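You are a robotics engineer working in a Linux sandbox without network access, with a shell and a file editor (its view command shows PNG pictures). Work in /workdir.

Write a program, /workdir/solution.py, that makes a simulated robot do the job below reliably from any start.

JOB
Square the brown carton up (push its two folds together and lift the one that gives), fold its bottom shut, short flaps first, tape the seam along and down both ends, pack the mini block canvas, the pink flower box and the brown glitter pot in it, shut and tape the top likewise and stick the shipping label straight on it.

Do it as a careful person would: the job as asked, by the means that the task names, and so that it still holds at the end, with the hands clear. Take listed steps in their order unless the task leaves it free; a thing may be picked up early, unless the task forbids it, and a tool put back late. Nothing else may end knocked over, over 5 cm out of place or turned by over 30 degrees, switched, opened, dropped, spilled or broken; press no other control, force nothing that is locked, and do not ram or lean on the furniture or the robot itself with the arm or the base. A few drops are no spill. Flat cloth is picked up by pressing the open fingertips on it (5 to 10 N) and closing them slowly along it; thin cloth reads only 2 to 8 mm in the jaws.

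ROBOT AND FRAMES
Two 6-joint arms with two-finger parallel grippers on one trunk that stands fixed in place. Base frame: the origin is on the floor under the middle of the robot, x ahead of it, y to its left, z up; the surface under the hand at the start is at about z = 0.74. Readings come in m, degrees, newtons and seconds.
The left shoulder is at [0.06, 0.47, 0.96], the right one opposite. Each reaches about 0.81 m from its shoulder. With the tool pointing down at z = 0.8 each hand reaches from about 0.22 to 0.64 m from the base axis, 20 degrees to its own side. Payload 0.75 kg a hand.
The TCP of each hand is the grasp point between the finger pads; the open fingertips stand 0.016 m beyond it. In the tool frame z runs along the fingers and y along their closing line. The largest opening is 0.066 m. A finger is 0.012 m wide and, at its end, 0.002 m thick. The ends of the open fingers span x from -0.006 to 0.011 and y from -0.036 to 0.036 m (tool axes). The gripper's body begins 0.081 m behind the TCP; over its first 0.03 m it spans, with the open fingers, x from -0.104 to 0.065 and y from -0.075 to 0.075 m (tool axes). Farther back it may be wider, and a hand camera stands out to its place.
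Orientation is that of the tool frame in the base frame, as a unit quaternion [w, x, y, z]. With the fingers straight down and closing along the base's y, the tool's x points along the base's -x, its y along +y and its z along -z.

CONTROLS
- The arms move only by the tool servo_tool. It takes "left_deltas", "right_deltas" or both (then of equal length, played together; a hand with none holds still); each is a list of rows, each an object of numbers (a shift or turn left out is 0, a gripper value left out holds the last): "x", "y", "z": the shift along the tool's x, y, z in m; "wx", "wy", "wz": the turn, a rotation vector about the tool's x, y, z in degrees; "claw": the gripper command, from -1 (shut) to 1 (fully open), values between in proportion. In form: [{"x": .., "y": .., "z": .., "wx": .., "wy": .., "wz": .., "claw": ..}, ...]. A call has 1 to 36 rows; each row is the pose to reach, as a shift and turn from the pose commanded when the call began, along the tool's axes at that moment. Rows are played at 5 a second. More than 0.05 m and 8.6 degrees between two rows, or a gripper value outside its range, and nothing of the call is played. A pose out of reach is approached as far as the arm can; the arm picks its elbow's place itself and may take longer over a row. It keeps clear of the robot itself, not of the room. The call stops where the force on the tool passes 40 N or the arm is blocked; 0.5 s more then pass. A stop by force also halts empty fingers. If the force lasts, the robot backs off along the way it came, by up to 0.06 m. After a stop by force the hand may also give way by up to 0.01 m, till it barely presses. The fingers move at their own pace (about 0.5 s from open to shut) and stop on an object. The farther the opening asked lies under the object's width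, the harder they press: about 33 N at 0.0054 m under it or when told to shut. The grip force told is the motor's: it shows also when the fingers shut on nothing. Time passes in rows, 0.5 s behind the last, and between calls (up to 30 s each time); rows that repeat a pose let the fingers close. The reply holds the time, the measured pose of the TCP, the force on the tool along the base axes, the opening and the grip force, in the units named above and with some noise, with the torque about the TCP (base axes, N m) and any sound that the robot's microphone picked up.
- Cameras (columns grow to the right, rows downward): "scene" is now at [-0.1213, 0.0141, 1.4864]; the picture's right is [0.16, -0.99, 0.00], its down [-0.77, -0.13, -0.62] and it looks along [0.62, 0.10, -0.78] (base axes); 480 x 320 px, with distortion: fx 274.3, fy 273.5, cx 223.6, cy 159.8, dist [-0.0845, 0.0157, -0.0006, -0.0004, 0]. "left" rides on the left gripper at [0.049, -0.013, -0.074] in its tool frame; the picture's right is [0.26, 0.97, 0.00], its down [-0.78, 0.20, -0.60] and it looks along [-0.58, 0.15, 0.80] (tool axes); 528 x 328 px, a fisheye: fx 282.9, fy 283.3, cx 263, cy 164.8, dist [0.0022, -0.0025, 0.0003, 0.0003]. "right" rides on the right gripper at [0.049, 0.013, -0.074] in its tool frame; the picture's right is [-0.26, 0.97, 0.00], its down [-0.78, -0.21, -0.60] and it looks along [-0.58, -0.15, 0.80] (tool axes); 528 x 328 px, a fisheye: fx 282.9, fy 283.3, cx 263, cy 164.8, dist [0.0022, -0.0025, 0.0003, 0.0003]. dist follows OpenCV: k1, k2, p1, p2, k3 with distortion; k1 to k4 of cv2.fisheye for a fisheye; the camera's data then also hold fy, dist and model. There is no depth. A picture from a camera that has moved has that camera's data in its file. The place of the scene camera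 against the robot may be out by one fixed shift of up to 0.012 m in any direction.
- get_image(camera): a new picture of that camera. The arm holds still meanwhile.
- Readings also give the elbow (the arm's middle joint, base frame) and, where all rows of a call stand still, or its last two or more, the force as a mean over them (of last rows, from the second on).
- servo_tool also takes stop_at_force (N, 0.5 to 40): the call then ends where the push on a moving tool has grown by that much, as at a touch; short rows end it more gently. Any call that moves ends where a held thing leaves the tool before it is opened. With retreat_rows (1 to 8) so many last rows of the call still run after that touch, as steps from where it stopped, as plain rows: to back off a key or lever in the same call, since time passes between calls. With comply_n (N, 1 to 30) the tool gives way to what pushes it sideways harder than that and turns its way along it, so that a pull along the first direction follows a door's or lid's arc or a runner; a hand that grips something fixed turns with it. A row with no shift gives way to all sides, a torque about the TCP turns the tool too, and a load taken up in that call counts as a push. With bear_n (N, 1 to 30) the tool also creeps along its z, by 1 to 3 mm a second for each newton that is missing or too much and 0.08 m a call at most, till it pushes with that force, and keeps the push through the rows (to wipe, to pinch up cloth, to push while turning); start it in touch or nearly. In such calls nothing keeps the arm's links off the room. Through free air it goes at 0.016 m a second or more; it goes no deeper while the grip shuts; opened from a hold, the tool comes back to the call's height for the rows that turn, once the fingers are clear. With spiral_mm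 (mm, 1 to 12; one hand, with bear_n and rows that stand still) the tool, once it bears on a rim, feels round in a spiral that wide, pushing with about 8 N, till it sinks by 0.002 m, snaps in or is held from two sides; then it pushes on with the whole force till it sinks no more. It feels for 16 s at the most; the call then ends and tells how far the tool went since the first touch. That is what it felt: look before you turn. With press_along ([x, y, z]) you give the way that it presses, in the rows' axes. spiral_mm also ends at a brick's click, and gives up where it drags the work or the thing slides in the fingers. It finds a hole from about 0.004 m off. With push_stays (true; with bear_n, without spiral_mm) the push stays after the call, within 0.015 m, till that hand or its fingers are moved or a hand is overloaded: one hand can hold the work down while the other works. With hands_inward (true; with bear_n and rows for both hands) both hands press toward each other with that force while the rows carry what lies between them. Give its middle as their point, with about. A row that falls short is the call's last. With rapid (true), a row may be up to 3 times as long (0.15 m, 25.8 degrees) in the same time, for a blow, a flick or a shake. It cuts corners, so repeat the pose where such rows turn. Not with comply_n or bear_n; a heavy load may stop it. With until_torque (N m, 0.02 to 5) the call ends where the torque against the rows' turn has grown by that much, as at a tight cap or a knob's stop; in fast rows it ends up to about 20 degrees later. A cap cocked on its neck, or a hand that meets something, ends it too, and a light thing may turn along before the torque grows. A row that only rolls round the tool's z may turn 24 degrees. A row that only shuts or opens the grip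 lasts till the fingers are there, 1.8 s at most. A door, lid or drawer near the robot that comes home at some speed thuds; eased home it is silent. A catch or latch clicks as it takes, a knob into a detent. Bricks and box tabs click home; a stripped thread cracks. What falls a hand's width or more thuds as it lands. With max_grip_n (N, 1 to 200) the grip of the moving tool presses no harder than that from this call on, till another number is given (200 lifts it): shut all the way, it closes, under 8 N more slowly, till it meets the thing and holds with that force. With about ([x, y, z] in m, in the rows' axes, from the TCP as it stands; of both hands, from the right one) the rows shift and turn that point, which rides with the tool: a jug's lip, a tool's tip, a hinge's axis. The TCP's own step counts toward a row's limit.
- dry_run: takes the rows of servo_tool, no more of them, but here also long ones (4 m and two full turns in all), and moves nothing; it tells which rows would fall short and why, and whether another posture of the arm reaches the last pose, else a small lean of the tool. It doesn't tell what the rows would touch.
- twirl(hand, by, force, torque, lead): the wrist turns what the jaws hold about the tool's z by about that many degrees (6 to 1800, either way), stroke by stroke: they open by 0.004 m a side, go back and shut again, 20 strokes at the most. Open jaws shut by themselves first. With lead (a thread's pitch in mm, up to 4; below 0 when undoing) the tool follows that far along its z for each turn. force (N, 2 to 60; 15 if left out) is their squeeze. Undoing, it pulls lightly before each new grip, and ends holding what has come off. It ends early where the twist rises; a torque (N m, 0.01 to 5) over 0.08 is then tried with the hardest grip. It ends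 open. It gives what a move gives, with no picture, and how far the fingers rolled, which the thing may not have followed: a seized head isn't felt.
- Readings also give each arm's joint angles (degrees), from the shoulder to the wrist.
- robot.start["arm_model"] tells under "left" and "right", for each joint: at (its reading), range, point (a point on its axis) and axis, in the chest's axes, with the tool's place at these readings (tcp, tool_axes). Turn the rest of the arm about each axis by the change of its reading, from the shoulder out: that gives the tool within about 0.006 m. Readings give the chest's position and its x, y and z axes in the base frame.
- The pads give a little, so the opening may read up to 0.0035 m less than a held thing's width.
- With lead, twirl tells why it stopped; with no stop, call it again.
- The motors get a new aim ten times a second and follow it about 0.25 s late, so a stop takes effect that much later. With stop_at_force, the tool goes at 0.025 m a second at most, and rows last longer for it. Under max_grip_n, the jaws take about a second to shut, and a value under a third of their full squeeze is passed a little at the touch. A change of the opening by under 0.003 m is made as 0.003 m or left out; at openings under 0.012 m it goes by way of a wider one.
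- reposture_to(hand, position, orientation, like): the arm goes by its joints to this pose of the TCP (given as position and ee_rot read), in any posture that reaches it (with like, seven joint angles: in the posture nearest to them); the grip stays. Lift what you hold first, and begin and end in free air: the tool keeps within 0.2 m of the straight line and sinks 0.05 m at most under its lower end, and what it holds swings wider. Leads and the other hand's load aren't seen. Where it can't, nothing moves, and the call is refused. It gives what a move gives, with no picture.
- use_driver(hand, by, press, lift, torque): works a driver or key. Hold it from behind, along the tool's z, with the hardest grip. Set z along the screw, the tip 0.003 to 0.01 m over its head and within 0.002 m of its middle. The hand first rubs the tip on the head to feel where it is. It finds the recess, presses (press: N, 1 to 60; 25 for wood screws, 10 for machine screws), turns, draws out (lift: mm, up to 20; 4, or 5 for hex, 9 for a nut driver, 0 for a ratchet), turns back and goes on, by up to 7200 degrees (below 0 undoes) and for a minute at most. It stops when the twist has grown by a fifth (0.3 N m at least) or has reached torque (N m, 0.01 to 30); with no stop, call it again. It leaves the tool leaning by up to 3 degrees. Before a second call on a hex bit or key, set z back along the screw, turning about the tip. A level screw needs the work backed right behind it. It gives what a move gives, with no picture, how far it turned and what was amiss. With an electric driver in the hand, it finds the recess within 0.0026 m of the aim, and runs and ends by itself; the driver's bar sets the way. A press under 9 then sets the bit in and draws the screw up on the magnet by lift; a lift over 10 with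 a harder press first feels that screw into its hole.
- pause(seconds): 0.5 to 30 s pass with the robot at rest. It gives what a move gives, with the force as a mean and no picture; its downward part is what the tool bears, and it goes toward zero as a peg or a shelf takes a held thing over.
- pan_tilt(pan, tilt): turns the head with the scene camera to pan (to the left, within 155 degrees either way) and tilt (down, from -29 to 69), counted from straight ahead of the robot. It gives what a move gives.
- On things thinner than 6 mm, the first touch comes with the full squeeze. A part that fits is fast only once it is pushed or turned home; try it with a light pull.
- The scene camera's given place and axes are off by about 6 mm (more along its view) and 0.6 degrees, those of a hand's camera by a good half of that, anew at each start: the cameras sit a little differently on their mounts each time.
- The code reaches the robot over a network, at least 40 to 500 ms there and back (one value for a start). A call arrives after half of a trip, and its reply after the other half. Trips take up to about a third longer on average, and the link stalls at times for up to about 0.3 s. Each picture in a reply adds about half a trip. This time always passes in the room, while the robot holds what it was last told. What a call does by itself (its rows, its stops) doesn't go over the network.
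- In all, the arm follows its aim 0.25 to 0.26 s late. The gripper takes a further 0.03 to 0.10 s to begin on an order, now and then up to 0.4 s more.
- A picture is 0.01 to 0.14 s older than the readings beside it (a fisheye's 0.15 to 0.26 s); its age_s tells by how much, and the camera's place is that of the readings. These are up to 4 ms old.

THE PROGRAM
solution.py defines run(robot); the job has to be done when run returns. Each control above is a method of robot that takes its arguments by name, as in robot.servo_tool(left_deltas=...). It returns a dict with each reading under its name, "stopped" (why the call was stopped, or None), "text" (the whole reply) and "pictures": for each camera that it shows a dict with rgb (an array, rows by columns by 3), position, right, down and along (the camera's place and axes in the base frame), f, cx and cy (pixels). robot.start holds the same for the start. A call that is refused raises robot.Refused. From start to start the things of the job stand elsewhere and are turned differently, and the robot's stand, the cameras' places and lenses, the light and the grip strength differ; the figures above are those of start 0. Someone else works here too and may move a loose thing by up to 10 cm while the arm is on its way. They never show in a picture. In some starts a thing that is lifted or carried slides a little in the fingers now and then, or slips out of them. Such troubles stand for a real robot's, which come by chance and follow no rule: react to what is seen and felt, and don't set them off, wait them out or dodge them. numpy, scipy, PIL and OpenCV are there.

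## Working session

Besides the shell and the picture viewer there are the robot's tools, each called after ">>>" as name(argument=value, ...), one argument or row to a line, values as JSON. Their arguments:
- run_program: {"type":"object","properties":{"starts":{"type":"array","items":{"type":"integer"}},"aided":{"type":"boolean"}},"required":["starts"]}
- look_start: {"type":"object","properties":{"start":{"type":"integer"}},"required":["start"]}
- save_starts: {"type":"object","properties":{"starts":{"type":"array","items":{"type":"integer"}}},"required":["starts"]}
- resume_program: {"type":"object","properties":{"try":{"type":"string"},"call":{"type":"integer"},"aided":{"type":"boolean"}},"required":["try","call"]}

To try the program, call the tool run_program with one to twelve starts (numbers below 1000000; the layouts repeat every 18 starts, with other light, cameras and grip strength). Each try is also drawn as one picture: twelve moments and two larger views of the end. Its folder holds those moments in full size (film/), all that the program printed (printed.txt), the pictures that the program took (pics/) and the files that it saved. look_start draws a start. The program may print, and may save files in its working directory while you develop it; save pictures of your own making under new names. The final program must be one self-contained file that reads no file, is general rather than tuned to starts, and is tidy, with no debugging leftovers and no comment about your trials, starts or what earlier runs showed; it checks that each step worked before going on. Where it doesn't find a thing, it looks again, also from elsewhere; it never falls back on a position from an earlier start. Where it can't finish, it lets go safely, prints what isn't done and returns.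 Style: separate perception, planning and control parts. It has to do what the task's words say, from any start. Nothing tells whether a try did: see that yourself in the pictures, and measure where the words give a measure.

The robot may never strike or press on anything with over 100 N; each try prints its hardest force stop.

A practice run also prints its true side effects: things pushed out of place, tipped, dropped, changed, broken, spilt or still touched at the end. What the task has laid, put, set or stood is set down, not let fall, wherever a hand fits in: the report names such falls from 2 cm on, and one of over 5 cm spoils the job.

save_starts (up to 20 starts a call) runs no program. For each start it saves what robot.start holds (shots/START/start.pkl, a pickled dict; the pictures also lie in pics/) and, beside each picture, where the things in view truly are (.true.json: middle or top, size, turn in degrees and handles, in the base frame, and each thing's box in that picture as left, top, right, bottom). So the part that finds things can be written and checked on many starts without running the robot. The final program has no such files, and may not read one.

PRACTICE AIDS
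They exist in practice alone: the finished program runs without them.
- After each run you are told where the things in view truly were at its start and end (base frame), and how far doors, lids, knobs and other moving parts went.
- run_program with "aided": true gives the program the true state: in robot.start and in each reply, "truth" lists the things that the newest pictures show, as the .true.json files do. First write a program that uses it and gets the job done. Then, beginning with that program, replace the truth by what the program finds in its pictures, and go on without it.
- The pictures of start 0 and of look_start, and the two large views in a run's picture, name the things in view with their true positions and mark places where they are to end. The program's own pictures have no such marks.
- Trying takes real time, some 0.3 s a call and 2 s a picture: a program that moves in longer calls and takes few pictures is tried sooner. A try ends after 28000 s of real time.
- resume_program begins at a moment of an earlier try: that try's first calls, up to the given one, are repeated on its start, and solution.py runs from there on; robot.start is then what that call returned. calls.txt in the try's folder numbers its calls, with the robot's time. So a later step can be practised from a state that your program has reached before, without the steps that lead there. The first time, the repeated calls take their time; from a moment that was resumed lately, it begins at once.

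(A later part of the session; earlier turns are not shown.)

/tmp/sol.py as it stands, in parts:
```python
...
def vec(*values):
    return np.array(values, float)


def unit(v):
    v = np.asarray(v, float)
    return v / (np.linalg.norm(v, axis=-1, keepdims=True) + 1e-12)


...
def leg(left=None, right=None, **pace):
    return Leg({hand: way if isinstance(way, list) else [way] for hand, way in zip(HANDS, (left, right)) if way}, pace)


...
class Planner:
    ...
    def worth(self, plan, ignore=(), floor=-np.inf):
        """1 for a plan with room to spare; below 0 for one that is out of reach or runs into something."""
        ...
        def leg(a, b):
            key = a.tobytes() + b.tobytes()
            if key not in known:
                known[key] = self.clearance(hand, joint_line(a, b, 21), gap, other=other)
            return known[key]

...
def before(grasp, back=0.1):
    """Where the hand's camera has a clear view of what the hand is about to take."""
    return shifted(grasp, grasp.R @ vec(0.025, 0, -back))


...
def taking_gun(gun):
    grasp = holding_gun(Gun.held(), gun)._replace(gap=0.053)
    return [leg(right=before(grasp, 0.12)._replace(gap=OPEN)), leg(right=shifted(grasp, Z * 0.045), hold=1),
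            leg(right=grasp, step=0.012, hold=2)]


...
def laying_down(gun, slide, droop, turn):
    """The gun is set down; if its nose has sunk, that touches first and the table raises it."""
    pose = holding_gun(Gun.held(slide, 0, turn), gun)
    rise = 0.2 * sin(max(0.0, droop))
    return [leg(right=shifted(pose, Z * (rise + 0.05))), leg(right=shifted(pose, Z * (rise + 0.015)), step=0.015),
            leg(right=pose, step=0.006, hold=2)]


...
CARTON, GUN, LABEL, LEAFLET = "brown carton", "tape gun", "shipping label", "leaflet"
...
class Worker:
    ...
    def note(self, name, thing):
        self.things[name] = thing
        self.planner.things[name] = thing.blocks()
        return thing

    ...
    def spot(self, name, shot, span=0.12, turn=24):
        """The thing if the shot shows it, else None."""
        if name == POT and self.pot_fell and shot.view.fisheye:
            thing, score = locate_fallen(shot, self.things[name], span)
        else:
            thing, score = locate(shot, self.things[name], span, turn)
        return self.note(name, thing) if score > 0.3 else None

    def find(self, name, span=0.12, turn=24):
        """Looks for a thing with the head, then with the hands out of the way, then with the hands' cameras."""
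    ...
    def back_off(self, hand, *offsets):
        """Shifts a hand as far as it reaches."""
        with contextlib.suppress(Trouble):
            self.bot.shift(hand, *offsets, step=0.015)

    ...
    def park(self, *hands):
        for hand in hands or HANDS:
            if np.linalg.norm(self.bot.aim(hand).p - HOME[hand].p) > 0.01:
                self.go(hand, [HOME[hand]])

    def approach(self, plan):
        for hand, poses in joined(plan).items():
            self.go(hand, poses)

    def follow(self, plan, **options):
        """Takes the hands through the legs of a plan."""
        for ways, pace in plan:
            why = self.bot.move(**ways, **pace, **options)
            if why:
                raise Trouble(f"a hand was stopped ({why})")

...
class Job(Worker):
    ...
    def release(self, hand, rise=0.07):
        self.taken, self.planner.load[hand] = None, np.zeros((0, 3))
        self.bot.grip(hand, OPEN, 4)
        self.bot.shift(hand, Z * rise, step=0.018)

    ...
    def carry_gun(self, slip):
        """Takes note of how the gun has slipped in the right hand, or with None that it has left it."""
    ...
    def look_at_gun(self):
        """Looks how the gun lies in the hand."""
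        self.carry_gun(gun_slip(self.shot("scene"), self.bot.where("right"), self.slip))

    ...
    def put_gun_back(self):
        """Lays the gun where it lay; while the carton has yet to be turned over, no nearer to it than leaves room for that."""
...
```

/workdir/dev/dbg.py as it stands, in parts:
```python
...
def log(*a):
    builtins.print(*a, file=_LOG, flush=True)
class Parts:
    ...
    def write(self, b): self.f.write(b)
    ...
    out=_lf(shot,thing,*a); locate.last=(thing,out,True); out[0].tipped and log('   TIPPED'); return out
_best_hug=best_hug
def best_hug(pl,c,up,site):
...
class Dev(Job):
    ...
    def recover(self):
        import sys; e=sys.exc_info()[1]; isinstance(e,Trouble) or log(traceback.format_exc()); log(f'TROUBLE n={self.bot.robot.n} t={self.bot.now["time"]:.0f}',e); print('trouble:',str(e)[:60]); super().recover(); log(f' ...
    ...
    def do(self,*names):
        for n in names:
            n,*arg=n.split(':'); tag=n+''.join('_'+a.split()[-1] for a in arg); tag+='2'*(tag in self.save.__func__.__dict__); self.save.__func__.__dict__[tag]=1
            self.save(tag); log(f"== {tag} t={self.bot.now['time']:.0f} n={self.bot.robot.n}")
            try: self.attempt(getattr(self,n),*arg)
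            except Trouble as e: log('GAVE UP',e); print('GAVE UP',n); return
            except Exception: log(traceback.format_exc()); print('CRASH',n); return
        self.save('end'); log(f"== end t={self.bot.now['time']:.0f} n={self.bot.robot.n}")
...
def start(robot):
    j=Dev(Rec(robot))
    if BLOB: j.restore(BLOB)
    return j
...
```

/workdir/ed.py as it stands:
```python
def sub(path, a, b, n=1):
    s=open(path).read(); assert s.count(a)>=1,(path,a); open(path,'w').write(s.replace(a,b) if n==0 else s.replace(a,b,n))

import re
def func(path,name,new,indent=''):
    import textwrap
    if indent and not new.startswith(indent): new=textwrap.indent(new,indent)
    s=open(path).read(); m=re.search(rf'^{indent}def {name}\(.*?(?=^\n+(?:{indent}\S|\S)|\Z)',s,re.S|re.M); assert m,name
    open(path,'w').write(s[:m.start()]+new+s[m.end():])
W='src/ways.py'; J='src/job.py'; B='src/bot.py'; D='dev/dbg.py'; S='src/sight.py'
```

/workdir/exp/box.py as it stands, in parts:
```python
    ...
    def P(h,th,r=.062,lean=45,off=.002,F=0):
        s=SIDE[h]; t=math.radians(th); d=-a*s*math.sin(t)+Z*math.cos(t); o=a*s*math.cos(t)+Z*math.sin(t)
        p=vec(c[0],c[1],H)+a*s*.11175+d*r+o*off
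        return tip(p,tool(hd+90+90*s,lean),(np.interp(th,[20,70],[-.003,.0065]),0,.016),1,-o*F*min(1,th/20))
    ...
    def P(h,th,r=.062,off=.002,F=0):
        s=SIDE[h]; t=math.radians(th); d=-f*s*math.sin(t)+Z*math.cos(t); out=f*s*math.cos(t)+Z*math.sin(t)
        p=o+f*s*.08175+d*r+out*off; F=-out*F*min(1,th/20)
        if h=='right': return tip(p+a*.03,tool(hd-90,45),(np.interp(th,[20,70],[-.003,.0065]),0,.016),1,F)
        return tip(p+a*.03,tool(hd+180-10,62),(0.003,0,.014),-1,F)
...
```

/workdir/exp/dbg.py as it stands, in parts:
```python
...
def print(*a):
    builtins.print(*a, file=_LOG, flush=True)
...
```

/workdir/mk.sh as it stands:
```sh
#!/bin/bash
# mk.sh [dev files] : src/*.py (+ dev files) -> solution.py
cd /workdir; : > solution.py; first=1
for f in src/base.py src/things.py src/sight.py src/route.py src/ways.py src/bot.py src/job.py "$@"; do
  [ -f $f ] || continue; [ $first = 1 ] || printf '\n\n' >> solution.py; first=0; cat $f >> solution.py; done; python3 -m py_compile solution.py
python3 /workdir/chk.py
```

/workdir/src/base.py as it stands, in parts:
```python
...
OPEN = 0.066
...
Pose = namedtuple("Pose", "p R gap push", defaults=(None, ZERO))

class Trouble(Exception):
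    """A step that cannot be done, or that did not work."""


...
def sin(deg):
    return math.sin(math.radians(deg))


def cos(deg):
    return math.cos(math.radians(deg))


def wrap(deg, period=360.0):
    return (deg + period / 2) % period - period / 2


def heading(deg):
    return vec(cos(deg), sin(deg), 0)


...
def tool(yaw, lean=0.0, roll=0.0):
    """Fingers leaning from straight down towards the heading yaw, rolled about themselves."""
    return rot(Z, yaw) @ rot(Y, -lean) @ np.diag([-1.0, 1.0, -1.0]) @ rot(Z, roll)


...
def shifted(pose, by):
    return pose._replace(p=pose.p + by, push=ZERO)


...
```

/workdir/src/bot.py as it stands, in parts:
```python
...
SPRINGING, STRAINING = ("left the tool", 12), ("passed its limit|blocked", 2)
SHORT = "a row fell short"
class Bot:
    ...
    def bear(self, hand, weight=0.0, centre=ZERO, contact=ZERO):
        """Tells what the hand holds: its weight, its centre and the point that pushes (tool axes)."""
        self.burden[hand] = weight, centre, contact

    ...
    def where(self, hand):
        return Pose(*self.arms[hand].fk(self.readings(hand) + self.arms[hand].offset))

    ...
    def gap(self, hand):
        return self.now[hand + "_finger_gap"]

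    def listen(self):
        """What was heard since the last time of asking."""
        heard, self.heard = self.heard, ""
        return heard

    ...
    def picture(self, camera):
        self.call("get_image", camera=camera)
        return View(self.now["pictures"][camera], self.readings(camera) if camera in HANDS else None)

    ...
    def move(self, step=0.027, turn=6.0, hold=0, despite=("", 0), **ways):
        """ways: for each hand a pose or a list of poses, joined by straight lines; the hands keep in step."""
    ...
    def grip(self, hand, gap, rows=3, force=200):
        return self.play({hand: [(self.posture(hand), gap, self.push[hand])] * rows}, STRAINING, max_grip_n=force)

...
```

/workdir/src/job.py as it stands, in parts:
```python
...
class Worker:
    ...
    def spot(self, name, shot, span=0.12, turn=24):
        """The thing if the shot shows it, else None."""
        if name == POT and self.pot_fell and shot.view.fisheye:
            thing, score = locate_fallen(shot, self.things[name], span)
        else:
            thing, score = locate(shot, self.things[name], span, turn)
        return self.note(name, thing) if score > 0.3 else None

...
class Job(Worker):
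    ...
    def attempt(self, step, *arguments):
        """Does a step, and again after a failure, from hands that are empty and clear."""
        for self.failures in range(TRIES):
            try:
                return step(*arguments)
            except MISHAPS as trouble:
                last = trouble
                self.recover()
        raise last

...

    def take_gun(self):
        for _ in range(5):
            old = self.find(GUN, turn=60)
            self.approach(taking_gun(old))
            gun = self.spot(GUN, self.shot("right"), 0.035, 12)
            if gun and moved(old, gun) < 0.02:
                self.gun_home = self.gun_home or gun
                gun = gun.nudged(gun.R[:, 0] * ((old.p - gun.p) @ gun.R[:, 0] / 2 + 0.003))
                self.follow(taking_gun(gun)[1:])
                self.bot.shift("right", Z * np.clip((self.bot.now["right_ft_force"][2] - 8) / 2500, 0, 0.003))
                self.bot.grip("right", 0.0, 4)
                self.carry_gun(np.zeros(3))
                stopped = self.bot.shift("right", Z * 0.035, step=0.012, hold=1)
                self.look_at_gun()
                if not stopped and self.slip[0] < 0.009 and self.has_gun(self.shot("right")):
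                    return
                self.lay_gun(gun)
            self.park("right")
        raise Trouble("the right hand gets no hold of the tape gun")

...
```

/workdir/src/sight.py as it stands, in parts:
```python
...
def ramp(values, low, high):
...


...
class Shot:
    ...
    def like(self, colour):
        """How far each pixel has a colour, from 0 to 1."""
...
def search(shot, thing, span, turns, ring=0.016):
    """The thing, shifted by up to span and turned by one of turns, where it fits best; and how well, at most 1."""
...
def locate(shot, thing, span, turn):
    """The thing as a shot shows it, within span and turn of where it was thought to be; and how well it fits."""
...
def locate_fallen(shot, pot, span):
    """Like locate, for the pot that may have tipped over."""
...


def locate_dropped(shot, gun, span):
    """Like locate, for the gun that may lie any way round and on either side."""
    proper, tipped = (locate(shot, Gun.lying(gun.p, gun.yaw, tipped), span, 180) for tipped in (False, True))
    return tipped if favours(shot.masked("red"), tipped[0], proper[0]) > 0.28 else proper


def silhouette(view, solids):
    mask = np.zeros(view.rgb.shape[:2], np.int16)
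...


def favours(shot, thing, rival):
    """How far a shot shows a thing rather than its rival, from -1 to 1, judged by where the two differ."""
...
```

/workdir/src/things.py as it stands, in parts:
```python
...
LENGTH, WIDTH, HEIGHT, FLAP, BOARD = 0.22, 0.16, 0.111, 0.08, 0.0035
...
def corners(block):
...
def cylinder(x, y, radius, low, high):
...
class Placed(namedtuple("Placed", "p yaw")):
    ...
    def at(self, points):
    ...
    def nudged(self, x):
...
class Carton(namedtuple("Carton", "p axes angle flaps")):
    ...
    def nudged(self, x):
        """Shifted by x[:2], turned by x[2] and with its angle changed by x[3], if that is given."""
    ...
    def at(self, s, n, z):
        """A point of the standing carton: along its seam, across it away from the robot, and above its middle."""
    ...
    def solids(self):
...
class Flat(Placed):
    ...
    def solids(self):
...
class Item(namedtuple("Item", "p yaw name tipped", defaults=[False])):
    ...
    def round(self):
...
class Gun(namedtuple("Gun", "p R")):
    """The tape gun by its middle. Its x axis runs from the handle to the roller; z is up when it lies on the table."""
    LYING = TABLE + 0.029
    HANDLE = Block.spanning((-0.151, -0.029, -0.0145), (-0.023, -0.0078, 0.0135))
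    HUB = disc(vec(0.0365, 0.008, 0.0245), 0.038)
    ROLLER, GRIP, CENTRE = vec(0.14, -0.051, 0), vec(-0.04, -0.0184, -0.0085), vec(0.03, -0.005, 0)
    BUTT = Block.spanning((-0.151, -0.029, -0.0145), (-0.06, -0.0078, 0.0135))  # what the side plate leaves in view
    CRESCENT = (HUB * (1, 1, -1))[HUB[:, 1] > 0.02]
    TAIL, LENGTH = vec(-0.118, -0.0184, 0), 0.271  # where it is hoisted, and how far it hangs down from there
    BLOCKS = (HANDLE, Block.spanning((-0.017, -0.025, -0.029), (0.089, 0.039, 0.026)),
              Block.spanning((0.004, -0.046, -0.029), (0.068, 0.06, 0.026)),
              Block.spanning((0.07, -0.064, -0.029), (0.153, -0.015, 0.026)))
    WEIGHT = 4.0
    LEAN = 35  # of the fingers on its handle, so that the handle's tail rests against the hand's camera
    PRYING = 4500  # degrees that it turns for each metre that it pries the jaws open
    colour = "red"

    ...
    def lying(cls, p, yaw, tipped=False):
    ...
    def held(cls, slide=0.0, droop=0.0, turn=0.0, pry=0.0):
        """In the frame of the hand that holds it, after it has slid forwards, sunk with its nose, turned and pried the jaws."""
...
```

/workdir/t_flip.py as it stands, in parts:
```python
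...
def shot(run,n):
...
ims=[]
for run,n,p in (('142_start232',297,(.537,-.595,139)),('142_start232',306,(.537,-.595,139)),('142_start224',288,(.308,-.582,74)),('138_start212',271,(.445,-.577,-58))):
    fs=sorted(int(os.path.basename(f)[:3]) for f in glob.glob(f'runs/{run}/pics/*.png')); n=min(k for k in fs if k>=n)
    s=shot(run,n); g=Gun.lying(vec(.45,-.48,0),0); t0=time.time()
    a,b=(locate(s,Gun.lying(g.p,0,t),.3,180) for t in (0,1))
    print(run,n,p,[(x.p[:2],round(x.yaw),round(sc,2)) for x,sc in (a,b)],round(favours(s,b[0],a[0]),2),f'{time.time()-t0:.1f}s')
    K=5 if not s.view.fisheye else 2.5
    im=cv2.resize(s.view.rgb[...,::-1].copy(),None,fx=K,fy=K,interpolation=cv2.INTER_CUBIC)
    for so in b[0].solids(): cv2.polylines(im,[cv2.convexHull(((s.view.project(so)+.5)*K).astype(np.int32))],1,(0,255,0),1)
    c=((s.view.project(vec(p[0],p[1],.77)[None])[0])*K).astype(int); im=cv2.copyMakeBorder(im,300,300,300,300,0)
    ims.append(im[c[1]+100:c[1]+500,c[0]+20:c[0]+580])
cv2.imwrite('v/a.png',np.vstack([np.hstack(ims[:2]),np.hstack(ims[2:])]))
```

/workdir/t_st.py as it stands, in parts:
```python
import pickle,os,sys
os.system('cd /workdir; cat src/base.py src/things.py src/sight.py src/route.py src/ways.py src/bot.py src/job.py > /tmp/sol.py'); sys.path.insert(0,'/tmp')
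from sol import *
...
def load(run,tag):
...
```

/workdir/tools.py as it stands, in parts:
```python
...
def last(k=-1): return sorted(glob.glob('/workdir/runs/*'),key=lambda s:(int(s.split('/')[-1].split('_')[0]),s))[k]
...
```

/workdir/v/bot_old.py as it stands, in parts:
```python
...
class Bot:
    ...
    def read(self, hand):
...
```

View /workdir/v/a.png

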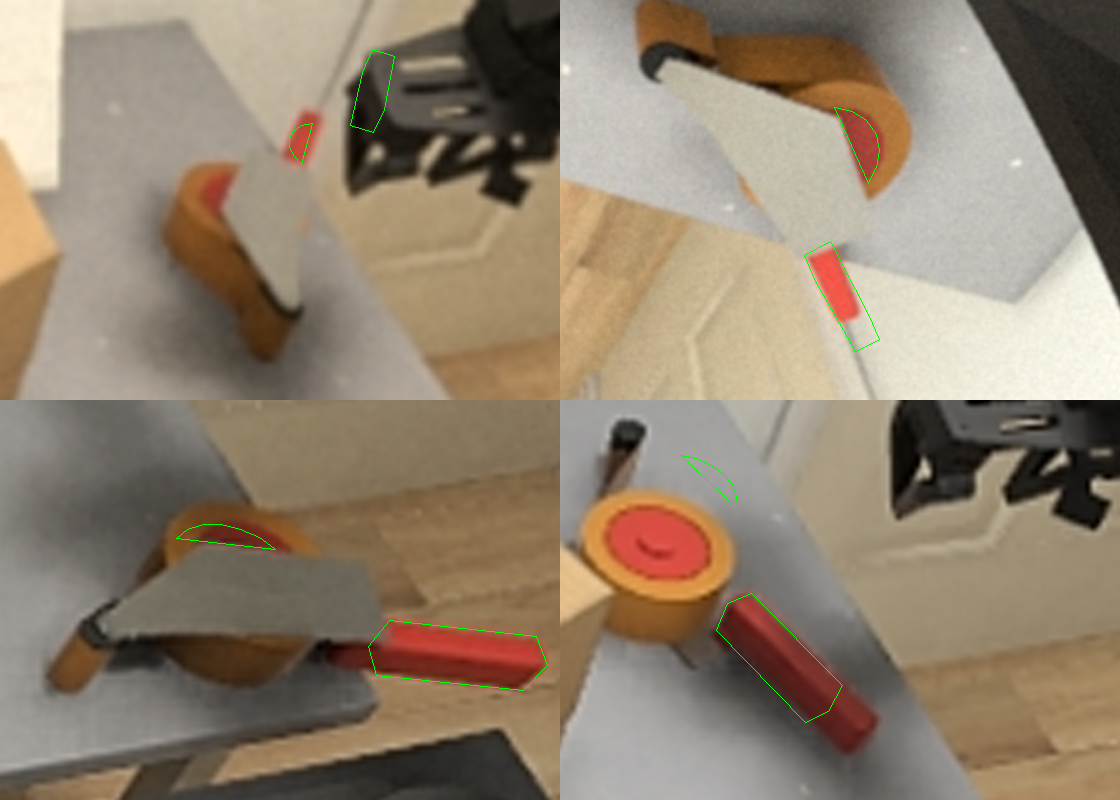

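```bash
cd /workdir && sed -i 's/(-0.06, -0.0078, 0.0135))  # what/(-0.082, -0.0078, 0.0135))  # what/; s/\[HUB\[:, 1\] > 0.02\]/[HUB[:, 1] > 0.025]/' src/things.py && sed -i 's/tipped\[0\], proper\[0\]) > 0.28/tipped[0], proper[0]) > 0.1/' src/sight.py && ls runs/138_start212/pics | grep png | awk -F_ '$1>275' | head -24 | tr '\n' ' '; sed -i "s/('138_start212',271/('138_start212',300/" t_flip.py; python3 t_flip.py
```

```text
281_scene.png 282_right.png 283_scene.png 288_scene.png 289_right.png 296_scene.png 297_scene.png 299_left.png 302_left.png 305_right.png 308_right.png 310_scene.png 311_scene.png 312_scene.png 314_scene.png 318_scene.png 320_scene.png 322_left.png 325_left.png 328_right.png 331_right.png 333_scene.png 334_scene.png 335_scene.png 142_start232 297 (0.537, -0.595, 139) [(array([ 0.172, -0.326]), 91, 0.17), (array([ 0.545, -0.577]), 142, 0.31)] 0.17 0.1s
142_start232 306 (0.537, -0.595, 139) [(array([ 0.288, -0.624]), 94, 0.18), (array([ 0.637, -0.757]), -44, 0.31)] 0.02 0.1s
142_start224 288 (0.308, -0.582, 74) [(array([ 0.245, -0.564]), 82, 0.36), (array([ 0.303, -0.576]), 71, 0.57)] 0.37 0.1s
138_start212 302 (0.445, -0.577, -58) [(array([ 0.218, -0.422]), 73, 0.18), (array([ 0.624, -0.372]), 170, 0.17)] -0.66 0.1s
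```

View /workdir/v/a.png

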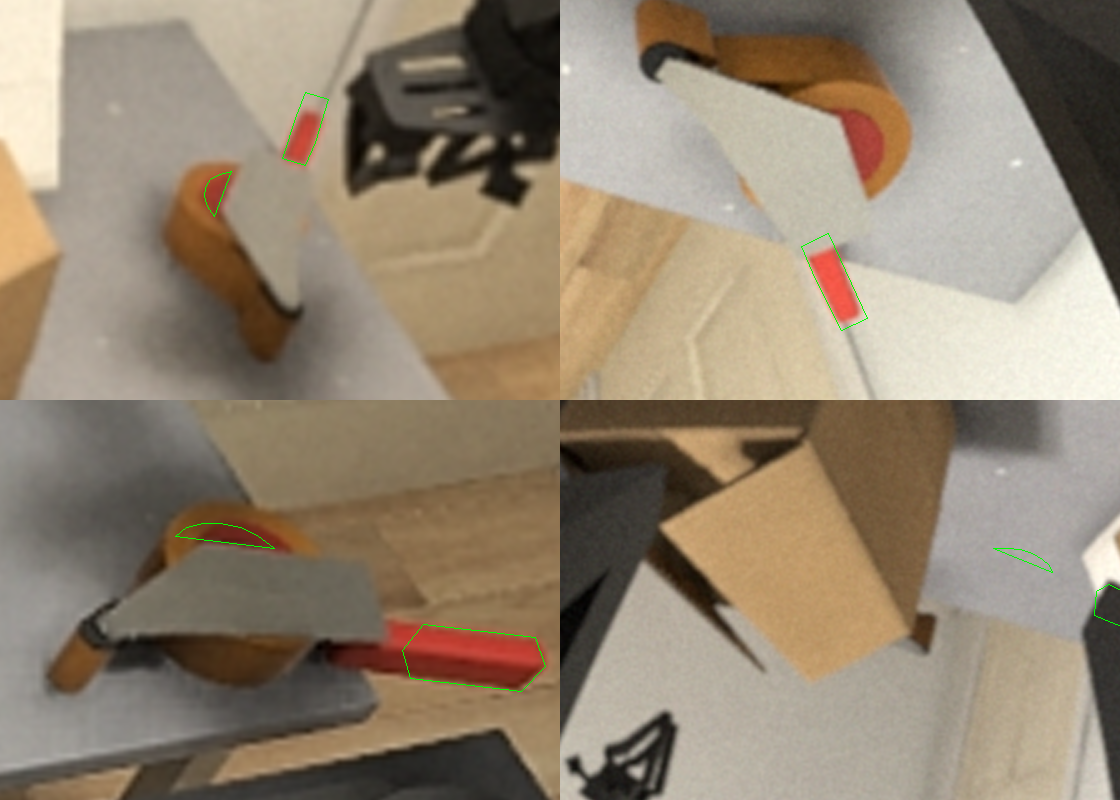

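```bash
cd /workdir && sed -n 18,25p src/things.py && sed -n '/^def silhouette/,/^def favours/p' src/sight.py && cat > e2.py <<'E'
from ed import *
T='src/things.py'
sub(T,'''    TAIL, LENGTH''','''    PLATE = np.array([(x, y, -0.029) for x, y in ((-0.04, -0.03), (-0.04, 0.022), (0.063, 0.022), (0.14, -0.05))])
    ROLL = cylinder(0.0365, 0.008, 0.053, -0.024, 0.024)
    TAIL, LENGTH''')
func(S,'locate_dropped','''def resemblance(shot, gun):
    """How far a shot shows the gun's red, brown and grey parts where they should be, from -1 to 1."""
    red = silhouette(shot.view, gun.solids())
    grey = silhouette(shot.view, [gun.at(Gun.PLATE)]) * gun.tipped
    brown = silhouette(shot.view, [gun.at(Gun.ROLL)]) * (1 - red) * (1 - grey)
    warm = ramp(shot.warmth, 0.3, 0.5)
    parts = (red * (1 - grey), shot.like("red")), (brown, warm * (1 - shot.like("red"))), (grey, 1 - warm)
    return min((part * shot.known * (2 * likeness - 1)).sum() / (part.sum() + 1) for part, likeness in parts[:2 + gun.tipped])


def locate_dropped(shot, gun, span):
    """Like locate, for the gun that may lie any way round and on either side."""
    def best(guns):
        return max(guns, key=lambda gun: resemblance(shot, gun))

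    gun = best(locate(shot, Gun.lying(gun.p, yaw, tipped), span, 30)[0] for yaw in range(0, 360, 60) for tipped in (False, True))
    for size in (0.01, 0.005) * int(gun.tipped):
        gun = best(gun.nudged(vec(*by) * (size, size, 400 * size)) for by in itertools.product((0, -1, 1), repeat=3))
    return gun, resemblance(shot, gun) + 0.1
''')
E
python3 e2.py; python3 - <<'E'
s=open('/workdir/t_flip.py').read()
s=s.replace("('138_start212',300,(.445,-.577,-58))","('138_start212',297,(.445,-.577,-58)),('138_start212',305,(.445,-.577,-58)),('138_start212',308,(.445,-.577,-58)),('138_start212',273,(.47,-.47,16)),('138_start212',302,(.47,-.47,16))")
s=s.replace("a,b=(locate(s,Gun.lying(g.p,0,t),.3,180) for t in (0,1))","b=locate_dropped(s,g,.3)").replace("for x,sc in (a,b)],round(favours(s,b[0],a[0]),2)","for x,sc in (b,)],b[0].tipped")
s=s.replace("for so in b[0].solids():","for so in b[0].solids()+[b[0].at(Gun.PLATE),b[0].at(Gun.ROLL)]:").replace("np.vstack([np.hstack(ims[:2]),np.hstack(ims[2:])])","cv2.resize(np.vstack([np.hstack(ims[:3]),np.hstack(ims[3:6])]),None,fx=.65,fy=.65,interpolation=cv2.INTER_AREA)")
open('/workdir/t_flip.py','w').write(s)
E
python3 t_flip.py
```

```text
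def disc(centre, radius, count=20):
    turns = np.linspace(0, 2 * np.pi, count, endpoint=False)
    return centre + radius * np.column_stack([np.cos(turns), np.sin(turns), 0 * turns])


def cylinder(x, y, radius, low, high):
    return np.vstack([disc(vec(x, y, low), radius), disc(vec(x, y, high), radius)])

def silhouette(view, solids):
    mask = np.zeros(view.rgb.shape[:2], np.int16)
    for solid in solids:
        cv2.fillConvexPoly(mask, cv2.convexHull(np.round(view.project(solid) * 16).astype(np.int32)), 1, shift=4)
    return mask


def favours(shot, thing, rival):
142_start232 297 (0.537, -0.595, 139) [(array([ 0.13 , -0.598]), 3, np.float64(-0.03))] False 0.3s
142_start232 306 (0.537, -0.595, 139) [(array([ 0.511, -0.588]), 136, np.float64(0.32))] True 0.4s
142_start224 288 (0.308, -0.582, 74) [(array([ 0.305, -0.575]), 72, np.float64(0.52))] True 0.4s
138_start212 297 (0.445, -0.577, -58) [(array([ 0.447, -0.566]), -52, np.float64(0.66))] True 0.3s
138_start212 305 (0.445, -0.577, -58) [(array([ 0.441, -0.746]), -89, np.float64(0.14))] False 0.3s
138_start212 308 (0.445, -0.577, -58) [(array([ 0.442, -0.553]), -57, np.float64(0.56))] True 0.3s
138_start212 273 (0.47, -0.47, 16) [(array([ 0.471, -0.472]), 17, np.float64(0.65))] False 0.3s
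138_start212 302 (0.47, -0.47, 16) [(array([ 0.22, -0.42]), 72, np.float64(0.07))] False 0.3s
```

View /workdir/v/a.png

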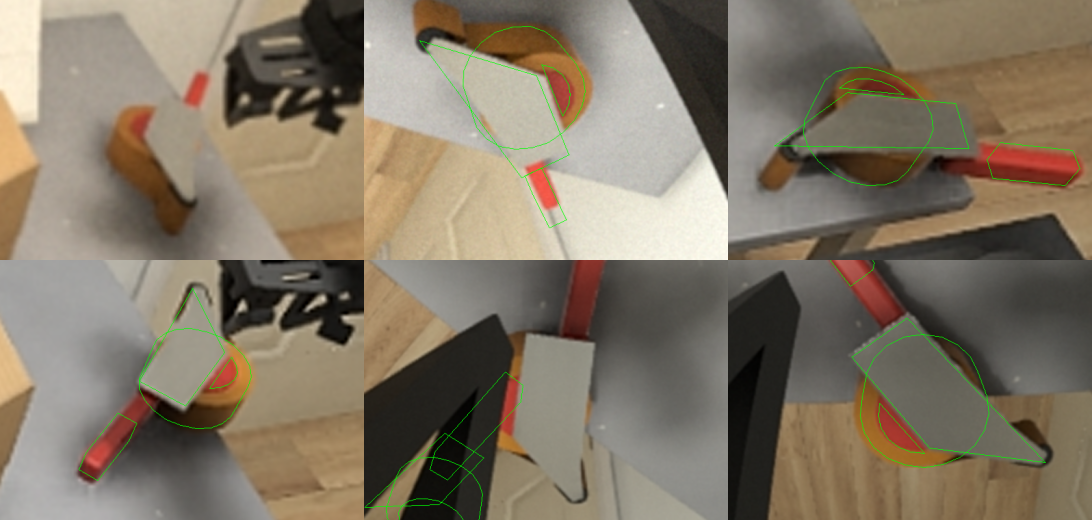

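```bash
cd /workdir && cat > e3.py <<'E'
from ed import *
T='src/things.py'
func(S,'resemblance','''def resemblance(shot, gun):
    """How far a shot shows the gun's red, brown and grey parts where they should be, from -1 to 1."""
    grey = silhouette(shot.view, [gun.at(Gun.PLATE)]) * gun.tipped
    red = silhouette(shot.view, gun.solids() + [gun.at(corners(Gun.HANDLE))]) * (1 - grey)
    brown = silhouette(shot.view, [gun.at(Gun.ROLL)]) * (1 - grey - red)
    reddish, warm = shot.like("red"), ramp(shot.warmth, 0.3, 0.5)
    parts = ((red, reddish), (brown, warm * (1 - reddish)), (grey, 1 - warm))[:2 + gun.tipped]
    scores = [(part * shot.known * (2 * likeness - 1)).sum() / (part.sum() + 1) for part, likeness in parts]
    return (np.mean(scores) + min(scores)) / 2
''')
func(S,'locate_dropped','''def locate_dropped(shot, gun, span):
    """Like locate, for the gun that may lie any way round and on either side."""
    def best(guns):
        return max(guns, key=lambda gun: resemblance(shot, gun))

    def fitted(yaw, tipped):
        fit = locate(shot, Gun.lying(gun.p, yaw, tipped), span, 30)[0]
        for size in (0.01, 0.006) * tipped:
            fit = best(fit.nudged(vec(*by) * (size, size, 400 * size)) for by in itertools.product((0, -1, 1), repeat=3))
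        return fit

    found = best(fitted(yaw, tipped) for yaw in range(0, 360, 60) for tipped in (False, True))
    return found, resemblance(shot, found) + 0.1
''')
E
python3 e3.py; python3 t_flip.py
```

```text
142_start232 297 (0.537, -0.595, 139) [(array([ 0.13 , -0.598]), 3, np.float64(-0.0))] False 0.6s
142_start232 306 (0.537, -0.595, 139) [(array([ 0.512, -0.589]), 136, np.float64(0.5))] True 0.6s
142_start224 288 (0.308, -0.582, 74) [(array([ 0.299, -0.581]), 72, np.float64(0.54))] True 0.6s
138_start212 297 (0.445, -0.577, -58) [(array([ 0.442, -0.561]), -49, np.float64(0.69))] True 0.6s
138_start212 305 (0.445, -0.577, -58) [(array([ 0.427, -0.554]), -56, np.float64(0.41))] True 0.6s
138_start212 308 (0.445, -0.577, -58) [(array([ 0.442, -0.554]), -57, np.float64(0.64))] True 0.6s
138_start212 273 (0.47, -0.47, 16) [(array([ 0.471, -0.473]), 16, np.float64(0.74))] False 0.6s
138_start212 302 (0.47, -0.47, 16) [(array([ 0.22, -0.42]), 72, np.float64(0.28))] False 0.6s
```

```bash
cd /workdir && grep -n "class Trouble" -A2 src/base.py && cat > e4.py <<'E'
from ed import *
sub('src/base.py','''class Trouble(Exception):''','''class Trouble(Exception):''')
s=open('src/base.py').read(); m=re.search(r'class Trouble\(Exception\):\n.*\n',s)
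open('src/base.py','w').write(s[:m.end()]+'''

class Stopped(Trouble):
    """A hand has met something, or lost what it held."""
'''+s[m.end():])
func(S,'locate_dropped','''def locate_dropped(shot, gun, span, turn):
    """Like locate, for the gun that may have fallen any way round and on either side."""
    def best(guns):
        return max(guns, key=lambda gun: resemblance(shot, gun))

    def fitted(yaw, tipped):
        fit, score = locate(shot, Gun.lying(gun.p, yaw, tipped), 0.3, 30)
        for size in (0.01, 0.006) * tipped:
            fit = best(fit.nudged(vec(*by) * (size, size, 400 * size)) for by in itertools.product((0, -1, 1), repeat=3))
        return fit, min(resemblance(shot, fit) + 0.05, 1 if tipped else score)

    fits = [locate(shot, Gun.lying(gun.p, gun.yaw), span, turn)]
    if fits[0][1] < 0.5:
        fits += [fitted(yaw, tipped) for yaw in range(0, 360, 60) for tipped in (False, True)]
    return max(fits, key=lambda fit: fit[1])
''')
s=open(W).read(); m=re.search(r'^def laying_down\(.*?(?=^\n+\S)',s,re.S|re.M)
open(W,'w').write(s[:m.end()]+'''

def swinging(gun, goal, lean, roll, rounds):
    """The gun is hoisted by its tail until it hangs, is turned, and is let down on its other side if need be."""
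    tail, end = gun.at(Gun.TAIL), goal.at(Gun.TAIL)
    grasp, high = Pose(tail, tool(gun.yaw, lean, roll), OPEN), Z * (Gun.LENGTH + 0.005)
    hoist = [Pose(tail + heading(gun.yaw) * 0.2 * (1 - cos(a)) + high * sin(a), tool(gun.yaw, lean * cos(a), roll))
             for a in range(15, 91, 15)]
    over = 180 * (gun.tipped != goal.tipped)
    turn, middle = wrap(goal.yaw + over - gun.yaw) + 360 * rounds, end + heading(goal.yaw) * 0.12 + high
    round_about = [Pose(hoist[-1].p * (1 - u) + middle * u, tool(gun.yaw + turn * u, 0, roll)) for u in (0.25, 0.5, 0.75, 1)]
    down = [Pose(end + heading(goal.yaw) * 0.3 * (1 - cos(a)) + high * sin(a), tool(goal.yaw, 35, roll + over))
            for a in range(90, -1, -10)]
    return [leg(right=before(grasp, 0.12)), leg(right=shifted(grasp, Z * 0.045), hold=1), leg(right=grasp, step=0.012, hold=2),
            leg(right=hoist, step=0.015), leg(right=round_about + down[:1], step=0.015, hold=3),
            leg(right=down[1:], step=0.012, hold=2)]
'''+s[m.end():])
open(W,'a').write('''

def swing_options(gun):
    """Arguments for swinging the gun to the right of the carton, and their costs."""
    goals = [(abs(yaw) / 200, Gun.lying(vec(0.43, -0.5, 0), yaw)) for yaw in (0, 20, -20)]
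    return [(cost + abs(lean) / 200, goal, lean, roll, rounds) for cost, goal in goals for lean in (0, 20, -20, 38, -38)
            for roll in (0, 180) for rounds in (0, -np.sign(wrap(goal.yaw + 180 * gun.tipped - gun.yaw)))]
''')
sub(J,'''            thing, score = locate_fallen(shot, self.things[name], span)
''','''            thing, score = locate_fallen(shot, self.things[name], span)
        elif name == GUN and self.gun_home and span > 0.04:
            thing, score = locate_dropped(shot, self.things[name], span, turn)
''')
func(J,'follow','''def follow(self, plan, loosely=False, **options):
    """Takes the hands through the legs of a plan; loosely, it goes on where an arm has only fallen short."""
    for ways, pace in plan:
        why = self.bot.move(**ways, **pace, **options)
        if why and not (loosely and why == SHORT):
            raise Stopped(f"a hand was stopped ({why})")
''','    ')
sub(J,'''            try:
                return step(*arguments)
''','''            try:
                if self.taken or self.slip is not None:
                    raise Trouble("a hand cannot put down what it holds")
                return step(*arguments)
''')
sub(J,'''    def take_gun(self):
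        for _ in range(5):
            old = self.find(GUN, turn=60)
''','''    def fetch_gun(self, old):
        """Brings the gun from where it has fallen to where it can be taken; returns whether there is a way to."""
        value, how = self.planner.best(swing_options(old), lambda *how: swinging(old, *how), (GUN, "table"))
        if value < -0.5:
            return False
        self.approach(swinging(old, *how))
        plan = swinging(self.spot(GUN, self.shot("right"), 0.035, 12) or old, *how)
        self.follow(plan[1:3], loosely=True)
        self.bot.grip("right", 0.0, 4)
        with contextlib.suppress(Trouble):
            if self.bot.gap("right") > 0.01:
                self.follow(plan[3:], loosely=True)
                self.note(GUN, how[0])
        self.release("right", 0.1)
        self.park("right")
        return True

    def take_gun(self):
        for _ in range(6):
            old = self.find(GUN, turn=60)
            astray = self.gun_home and abs(wrap(old.yaw - self.gun_home.yaw)) > 30
            if old.tipped or astray and self.planner.worth(taking_gun(old), (GUN, "table")) < 0:
                if self.fetch_gun(old):
                    continue
                if old.tipped:
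                    break
''')
sub(J,'''self.follow(taking_gun(gun)[1:])''','''self.follow(taking_gun(gun)[1:], loosely=True)''')
func(J,'lay_gun','''def lower_gun(self, place):
    """Returns whether the gun has come down on the table, or is no longer in the hand."""
    try:
        if self.bot.gap("right") > 0.01:
            self.approach(laying_down(place, *self.slip))
        if self.bot.gap("right") < 0.01:
            return True
        self.look_at_gun()
        plan, self.things[GUN] = laying_down(place, *self.slip), place
        self.follow(plan[:2], loosely=True)
        self.bot.bear("right")
        self.follow(plan[2:], loosely=True, despite=SPRINGING)
    except Trouble as trouble:
        return isinstance(trouble, Stopped)
    return self.bot.where("right").p[2] < Gun.LYING + 0.012

def lay_gun(self, place):
    """Lays the gun down, a little turned if the arm cannot do it otherwise."""
    if not any(self.lower_gun(place.nudged((0, 0, turn))) for turn in (0, 8, -8)):
        raise Trouble("the tape gun does not get down to the table")
    self.carry_gun(None)
    self.note(GUN, self.things[GUN])
    self.bot.grip("right", 0.053, 3)
    self.back_off("right", Z * 0.1)
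''','    ')
sub(D,'''_best_hug=best_hug''','''_ld=locate_dropped
def locate_dropped(shot,thing,*a):
    out=_ld(shot,thing,*a); locate.last=(thing,out,shot.view.fisheye); out[0].tipped and log('   TIPPED'); return out
_best_hug=best_hug''')
E
python3 e4.py; cat > t_sw.py <<'E'
from t_st import *
import time
W,pl=load('138_start212','tape')
print({n:(t.p[:2],round(t.yaw)) for n,t in W.items() if n in(CARTON,GUN,LEAFLET)})
for x,y,yaw,t in [(.537,-.595,139,1),(.308,-.582,74,1),(.445,-.577,-58,1),(.45,-.52,0,1),(.45,-.52,180,1),(.4,-.55,100,1),(.4,-.57,-90,1),(.4,-.55,-140,1),(.4,-.55,35,1),(.537,-.595,139,0),(.308,-.582,74,0),(.445,-.577,-58,0),(.45,-.52,180,0),(.4,-.55,100,0)]:
    g=Gun.lying(vec(x,y,0),yaw,t); t0=time.time()
    v,how=pl.best(swing_options(g),lambda *h: swinging(g,*h),(GUN,'table'))
    print(yaw,t,f'norm {pl.worth(taking_gun(g),(GUN,"table")):.1f}' if not t else '',f'{v:.2f}',round(how[0].yaw),*how[1:],f'{time.time()-t0:.0f}s',why(pl,swinging(g,*how),(GUN,'table')))
E
python3 t_sw.py; grep -h "see n=.*pe gun " runs/1[34][0-9]_*/log.txt | grep -o " s[0-9.-]*" | sort | uniq -c | awk '{printf "%s:%s ",$2,$1}'
```

```text
30:class Trouble(Exception):
31-    """A step that cannot be done, or that did not work."""
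32-
{'brown carton': (array([ 0.383, -0.208]), 116), 'tape gun': (array([ 0.472, -0.483]), 17), 'leaflet': (array([ 0.681, -0.19 ]), 0)}
139 1  1.00 20 -20 180 0 1s  | r m15 j5=-162@0.99 c17 atform@0.99
74 1  -0.13 20 -38 180 0 1s  | r m15 j5=-162@0.99 c-2 atform@0.08
-58 1  1.00 20 -20 180 0 1s  | r m15 j5=-162@0.99 c17 atform@0.99
0 1  -1.56 0 0 180 0 1s  | r m-3 j3=-180@0.00 c6 atform@0.99
180 1  1.00 20 0 180 0 0s  | r m15 j5=-162@0.99 c17 atform@0.99
100 1  1.00 20 0 180 0 0s  | r m15 j5=-162@0.99 c17 atform@0.99
-90 1  1.00 20 -20 180 0 1s  | r m15 j5=-162@0.99 c17 atform@0.99
-140 1  1.00 20 0 180 0 0s  | r m15 j5=-162@0.99 c17 atform@0.99
35 1  1.00 20 0 180 0 0s  | r m15 j5=-162@0.99 c17 atform@0.99
139 0 norm -62.2 1.00 20 -20 0 0 1s  | r m15 j5=-162@0.99 c17 atform@0.99
74 0 norm 1.0 1.00 20 0 0 0 0s  | r m15 j5=-162@0.99 c17 atform@0.99
-58 0 norm 1.0 1.00 20 0 0 0 0s  | r m15 j5=-162@0.99 c17 atform@0.99
180 0 norm -17.3 -1.27 20 -20 0 1.0 1s  | r m-2 j5=175@0.19 c17 atform@0.99
100 0 norm 1.0 1.00 20 0 0 0 0s  | r m15 j5=-162@0.99 c17 atform@0.99
s:355 s-0.08:1 s-0.11:1 s0.11:1 s0.12:1 s0.15:1 s0.16:1 s0.18:1 s0.19:1 s0.20:1 s0.21:1 s0.22:1 s0.25:1 s0.60:1 s0.61:9 s0.62:7 s0.63:4 s0.64:16 s0.65:48 s0.66:42 s0.67:34 s0.68:9 s0.69:32 s0.70:46 s0.71:24 s0.72:26 s0.73:8 s0.74:7 s0.75:26 s0.76:4 
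```

```bash
cd /workdir && cat > e5.py <<'E'
from ed import *
sub(W,"tool(goal.yaw, 35, roll + over))","tool(goal.yaw, 35 * sin(a), roll + over))")
sub(W,"for yaw in (0, 20, -20)]","for yaw in (0, 20, -20, 35, -35)]")
sub(W,"for lean in (0, 20, -20, 38, -38)","for lean in (0, 20, -20, -40)")
E
python3 e5.py; python3 t_sw.py | cut -c1-90; cat > dev/x_flip.py <<'E'
def gs(j,tag):
    j.bot.picture('scene'); g=j.bot.robot.last.get('red tape gun'); P=j.bot.where('right')
    if not g: return log('  GS',tag,'unseen')
    c=np.array(g['centre']); d=unit(c-g['handles'][0])
    log('  GS',tag,f'n={j.bot.robot.n} c',c,f"yaw {g['yaw']:.0f} d",d,'tcp',P.p,f"dist {np.linalg.norm(c-P.p)*1000:.0f} gap {j.bot.gap('right')}",np.round(j.bot.now['right_ft_force']),j.bot.listen())
def run(robot):
    j=start(robot); j.do('look_round'); j.gun_home=j.things[GUN]
    G=globals(); so=G['swing_options']; fo=j.follow; out=[]
    rng=np.random.default_rng(int(robot.start['right_position'][0]*1e4))
    def follow(plan,**k):
        if len(plan)==3 and k.get('loosely') and 'despite' not in k or len(plan)==3 and len(plan[0].ways.get('right',[]))==6:
            for i,l in enumerate(plan):
                try: fo([l],**k)
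                finally: gs(j,i)
        else: fo(plan,**k)
    j.follow=follow
    for k in range(ROUNDS):
        yaw=rng.uniform(-180,180); tipped=k!=2
        G['swing_options']=lambda gun:[(abs(d)/100+abs(l)/200,Gun.lying(vec(.45,-.52,0),yaw+d,tipped),l,r,n) for d in(0,20,-20,45,-45,90,-90) for l in(0,20) for r in(0,180) for n in(0,1,-1)]
        try:
            log('== FLIP',round(yaw),tipped); j.fetch_gun(j.find(GUN,turn=60)); G['swing_options']=so; gs(j,'flipped'); j.note(GUN,j.gun_home)
            log('== BACK'); j.take_gun(); j.put_gun_back(); gs(j,'back'); out.append('ok')
        except Trouble as e:
            G['swing_options']=so; log('T',e); out.append('T:'+str(e)[:30]); j.recover()
            if 'nowhere' in str(e): break
    print(*out)
ROUNDS=1
E
./mk.sh dev/dbg.py dev/x_flip.py
```

```text
{'brown carton': (array([ 0.383, -0.208]), 116), 'tape gun': (array([ 0.472, -0.483]), 17)
139 1  1.00 0 -20 180 0 0s  | r m19 j1=50@0.10 c50 atform@0.99
74 1  -0.08 0 -40 180 0 2s  | r m17 j5=156@0.10 c-1 atform@0.10
-58 1  1.00 0 -20 180 0 0s  | r m28 j4=97@0.32 c43 carton@0.08
0 1  1.00 20 0 0 0 0s  | r m20 j5=154@0.65 c34 atform@0.99
180 1  1.00 0 0 180 0 0s  | r m24 j1=46@0.10 c50 atform@0.99
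100 1  1.00 0 0 180 0 0s  | r m35 j2=143@0.95 c50 atform@0.99
-90 1  1.00 0 -20 180 0 0s  | r m35 j4=89@0.34 c37 carton@0.06
-140 1  1.00 0 0 180 0 0s  | r m35 j2=143@0.95 c50 atform@0.99
35 1  1.00 0 0 180 0 0s  | r m31 j5=142@0.30 c34 atform@0.07
139 0 norm -62.2 1.00 0 -20 0 0 0s  | r m16 j1=53@0.07 c50 atform@0.99
74 0 norm 1.0 1.00 0 0 0 0 0s  | r m35 j2=143@0.95 c20 atform@0.09
-58 0 norm 1.0 1.00 0 0 0 0 0s  | r m30 j4=94@0.37 c50 atform@0.99
180 0 norm -17.3 1.00 20 0 180 0 0s  | r m20 j5=154@0.65 c34 atform@0.99
100 0 norm 1.0 1.00 0 0 0 0 0s  | r m35 j2=143@0.95 c50 atform@0.99
```

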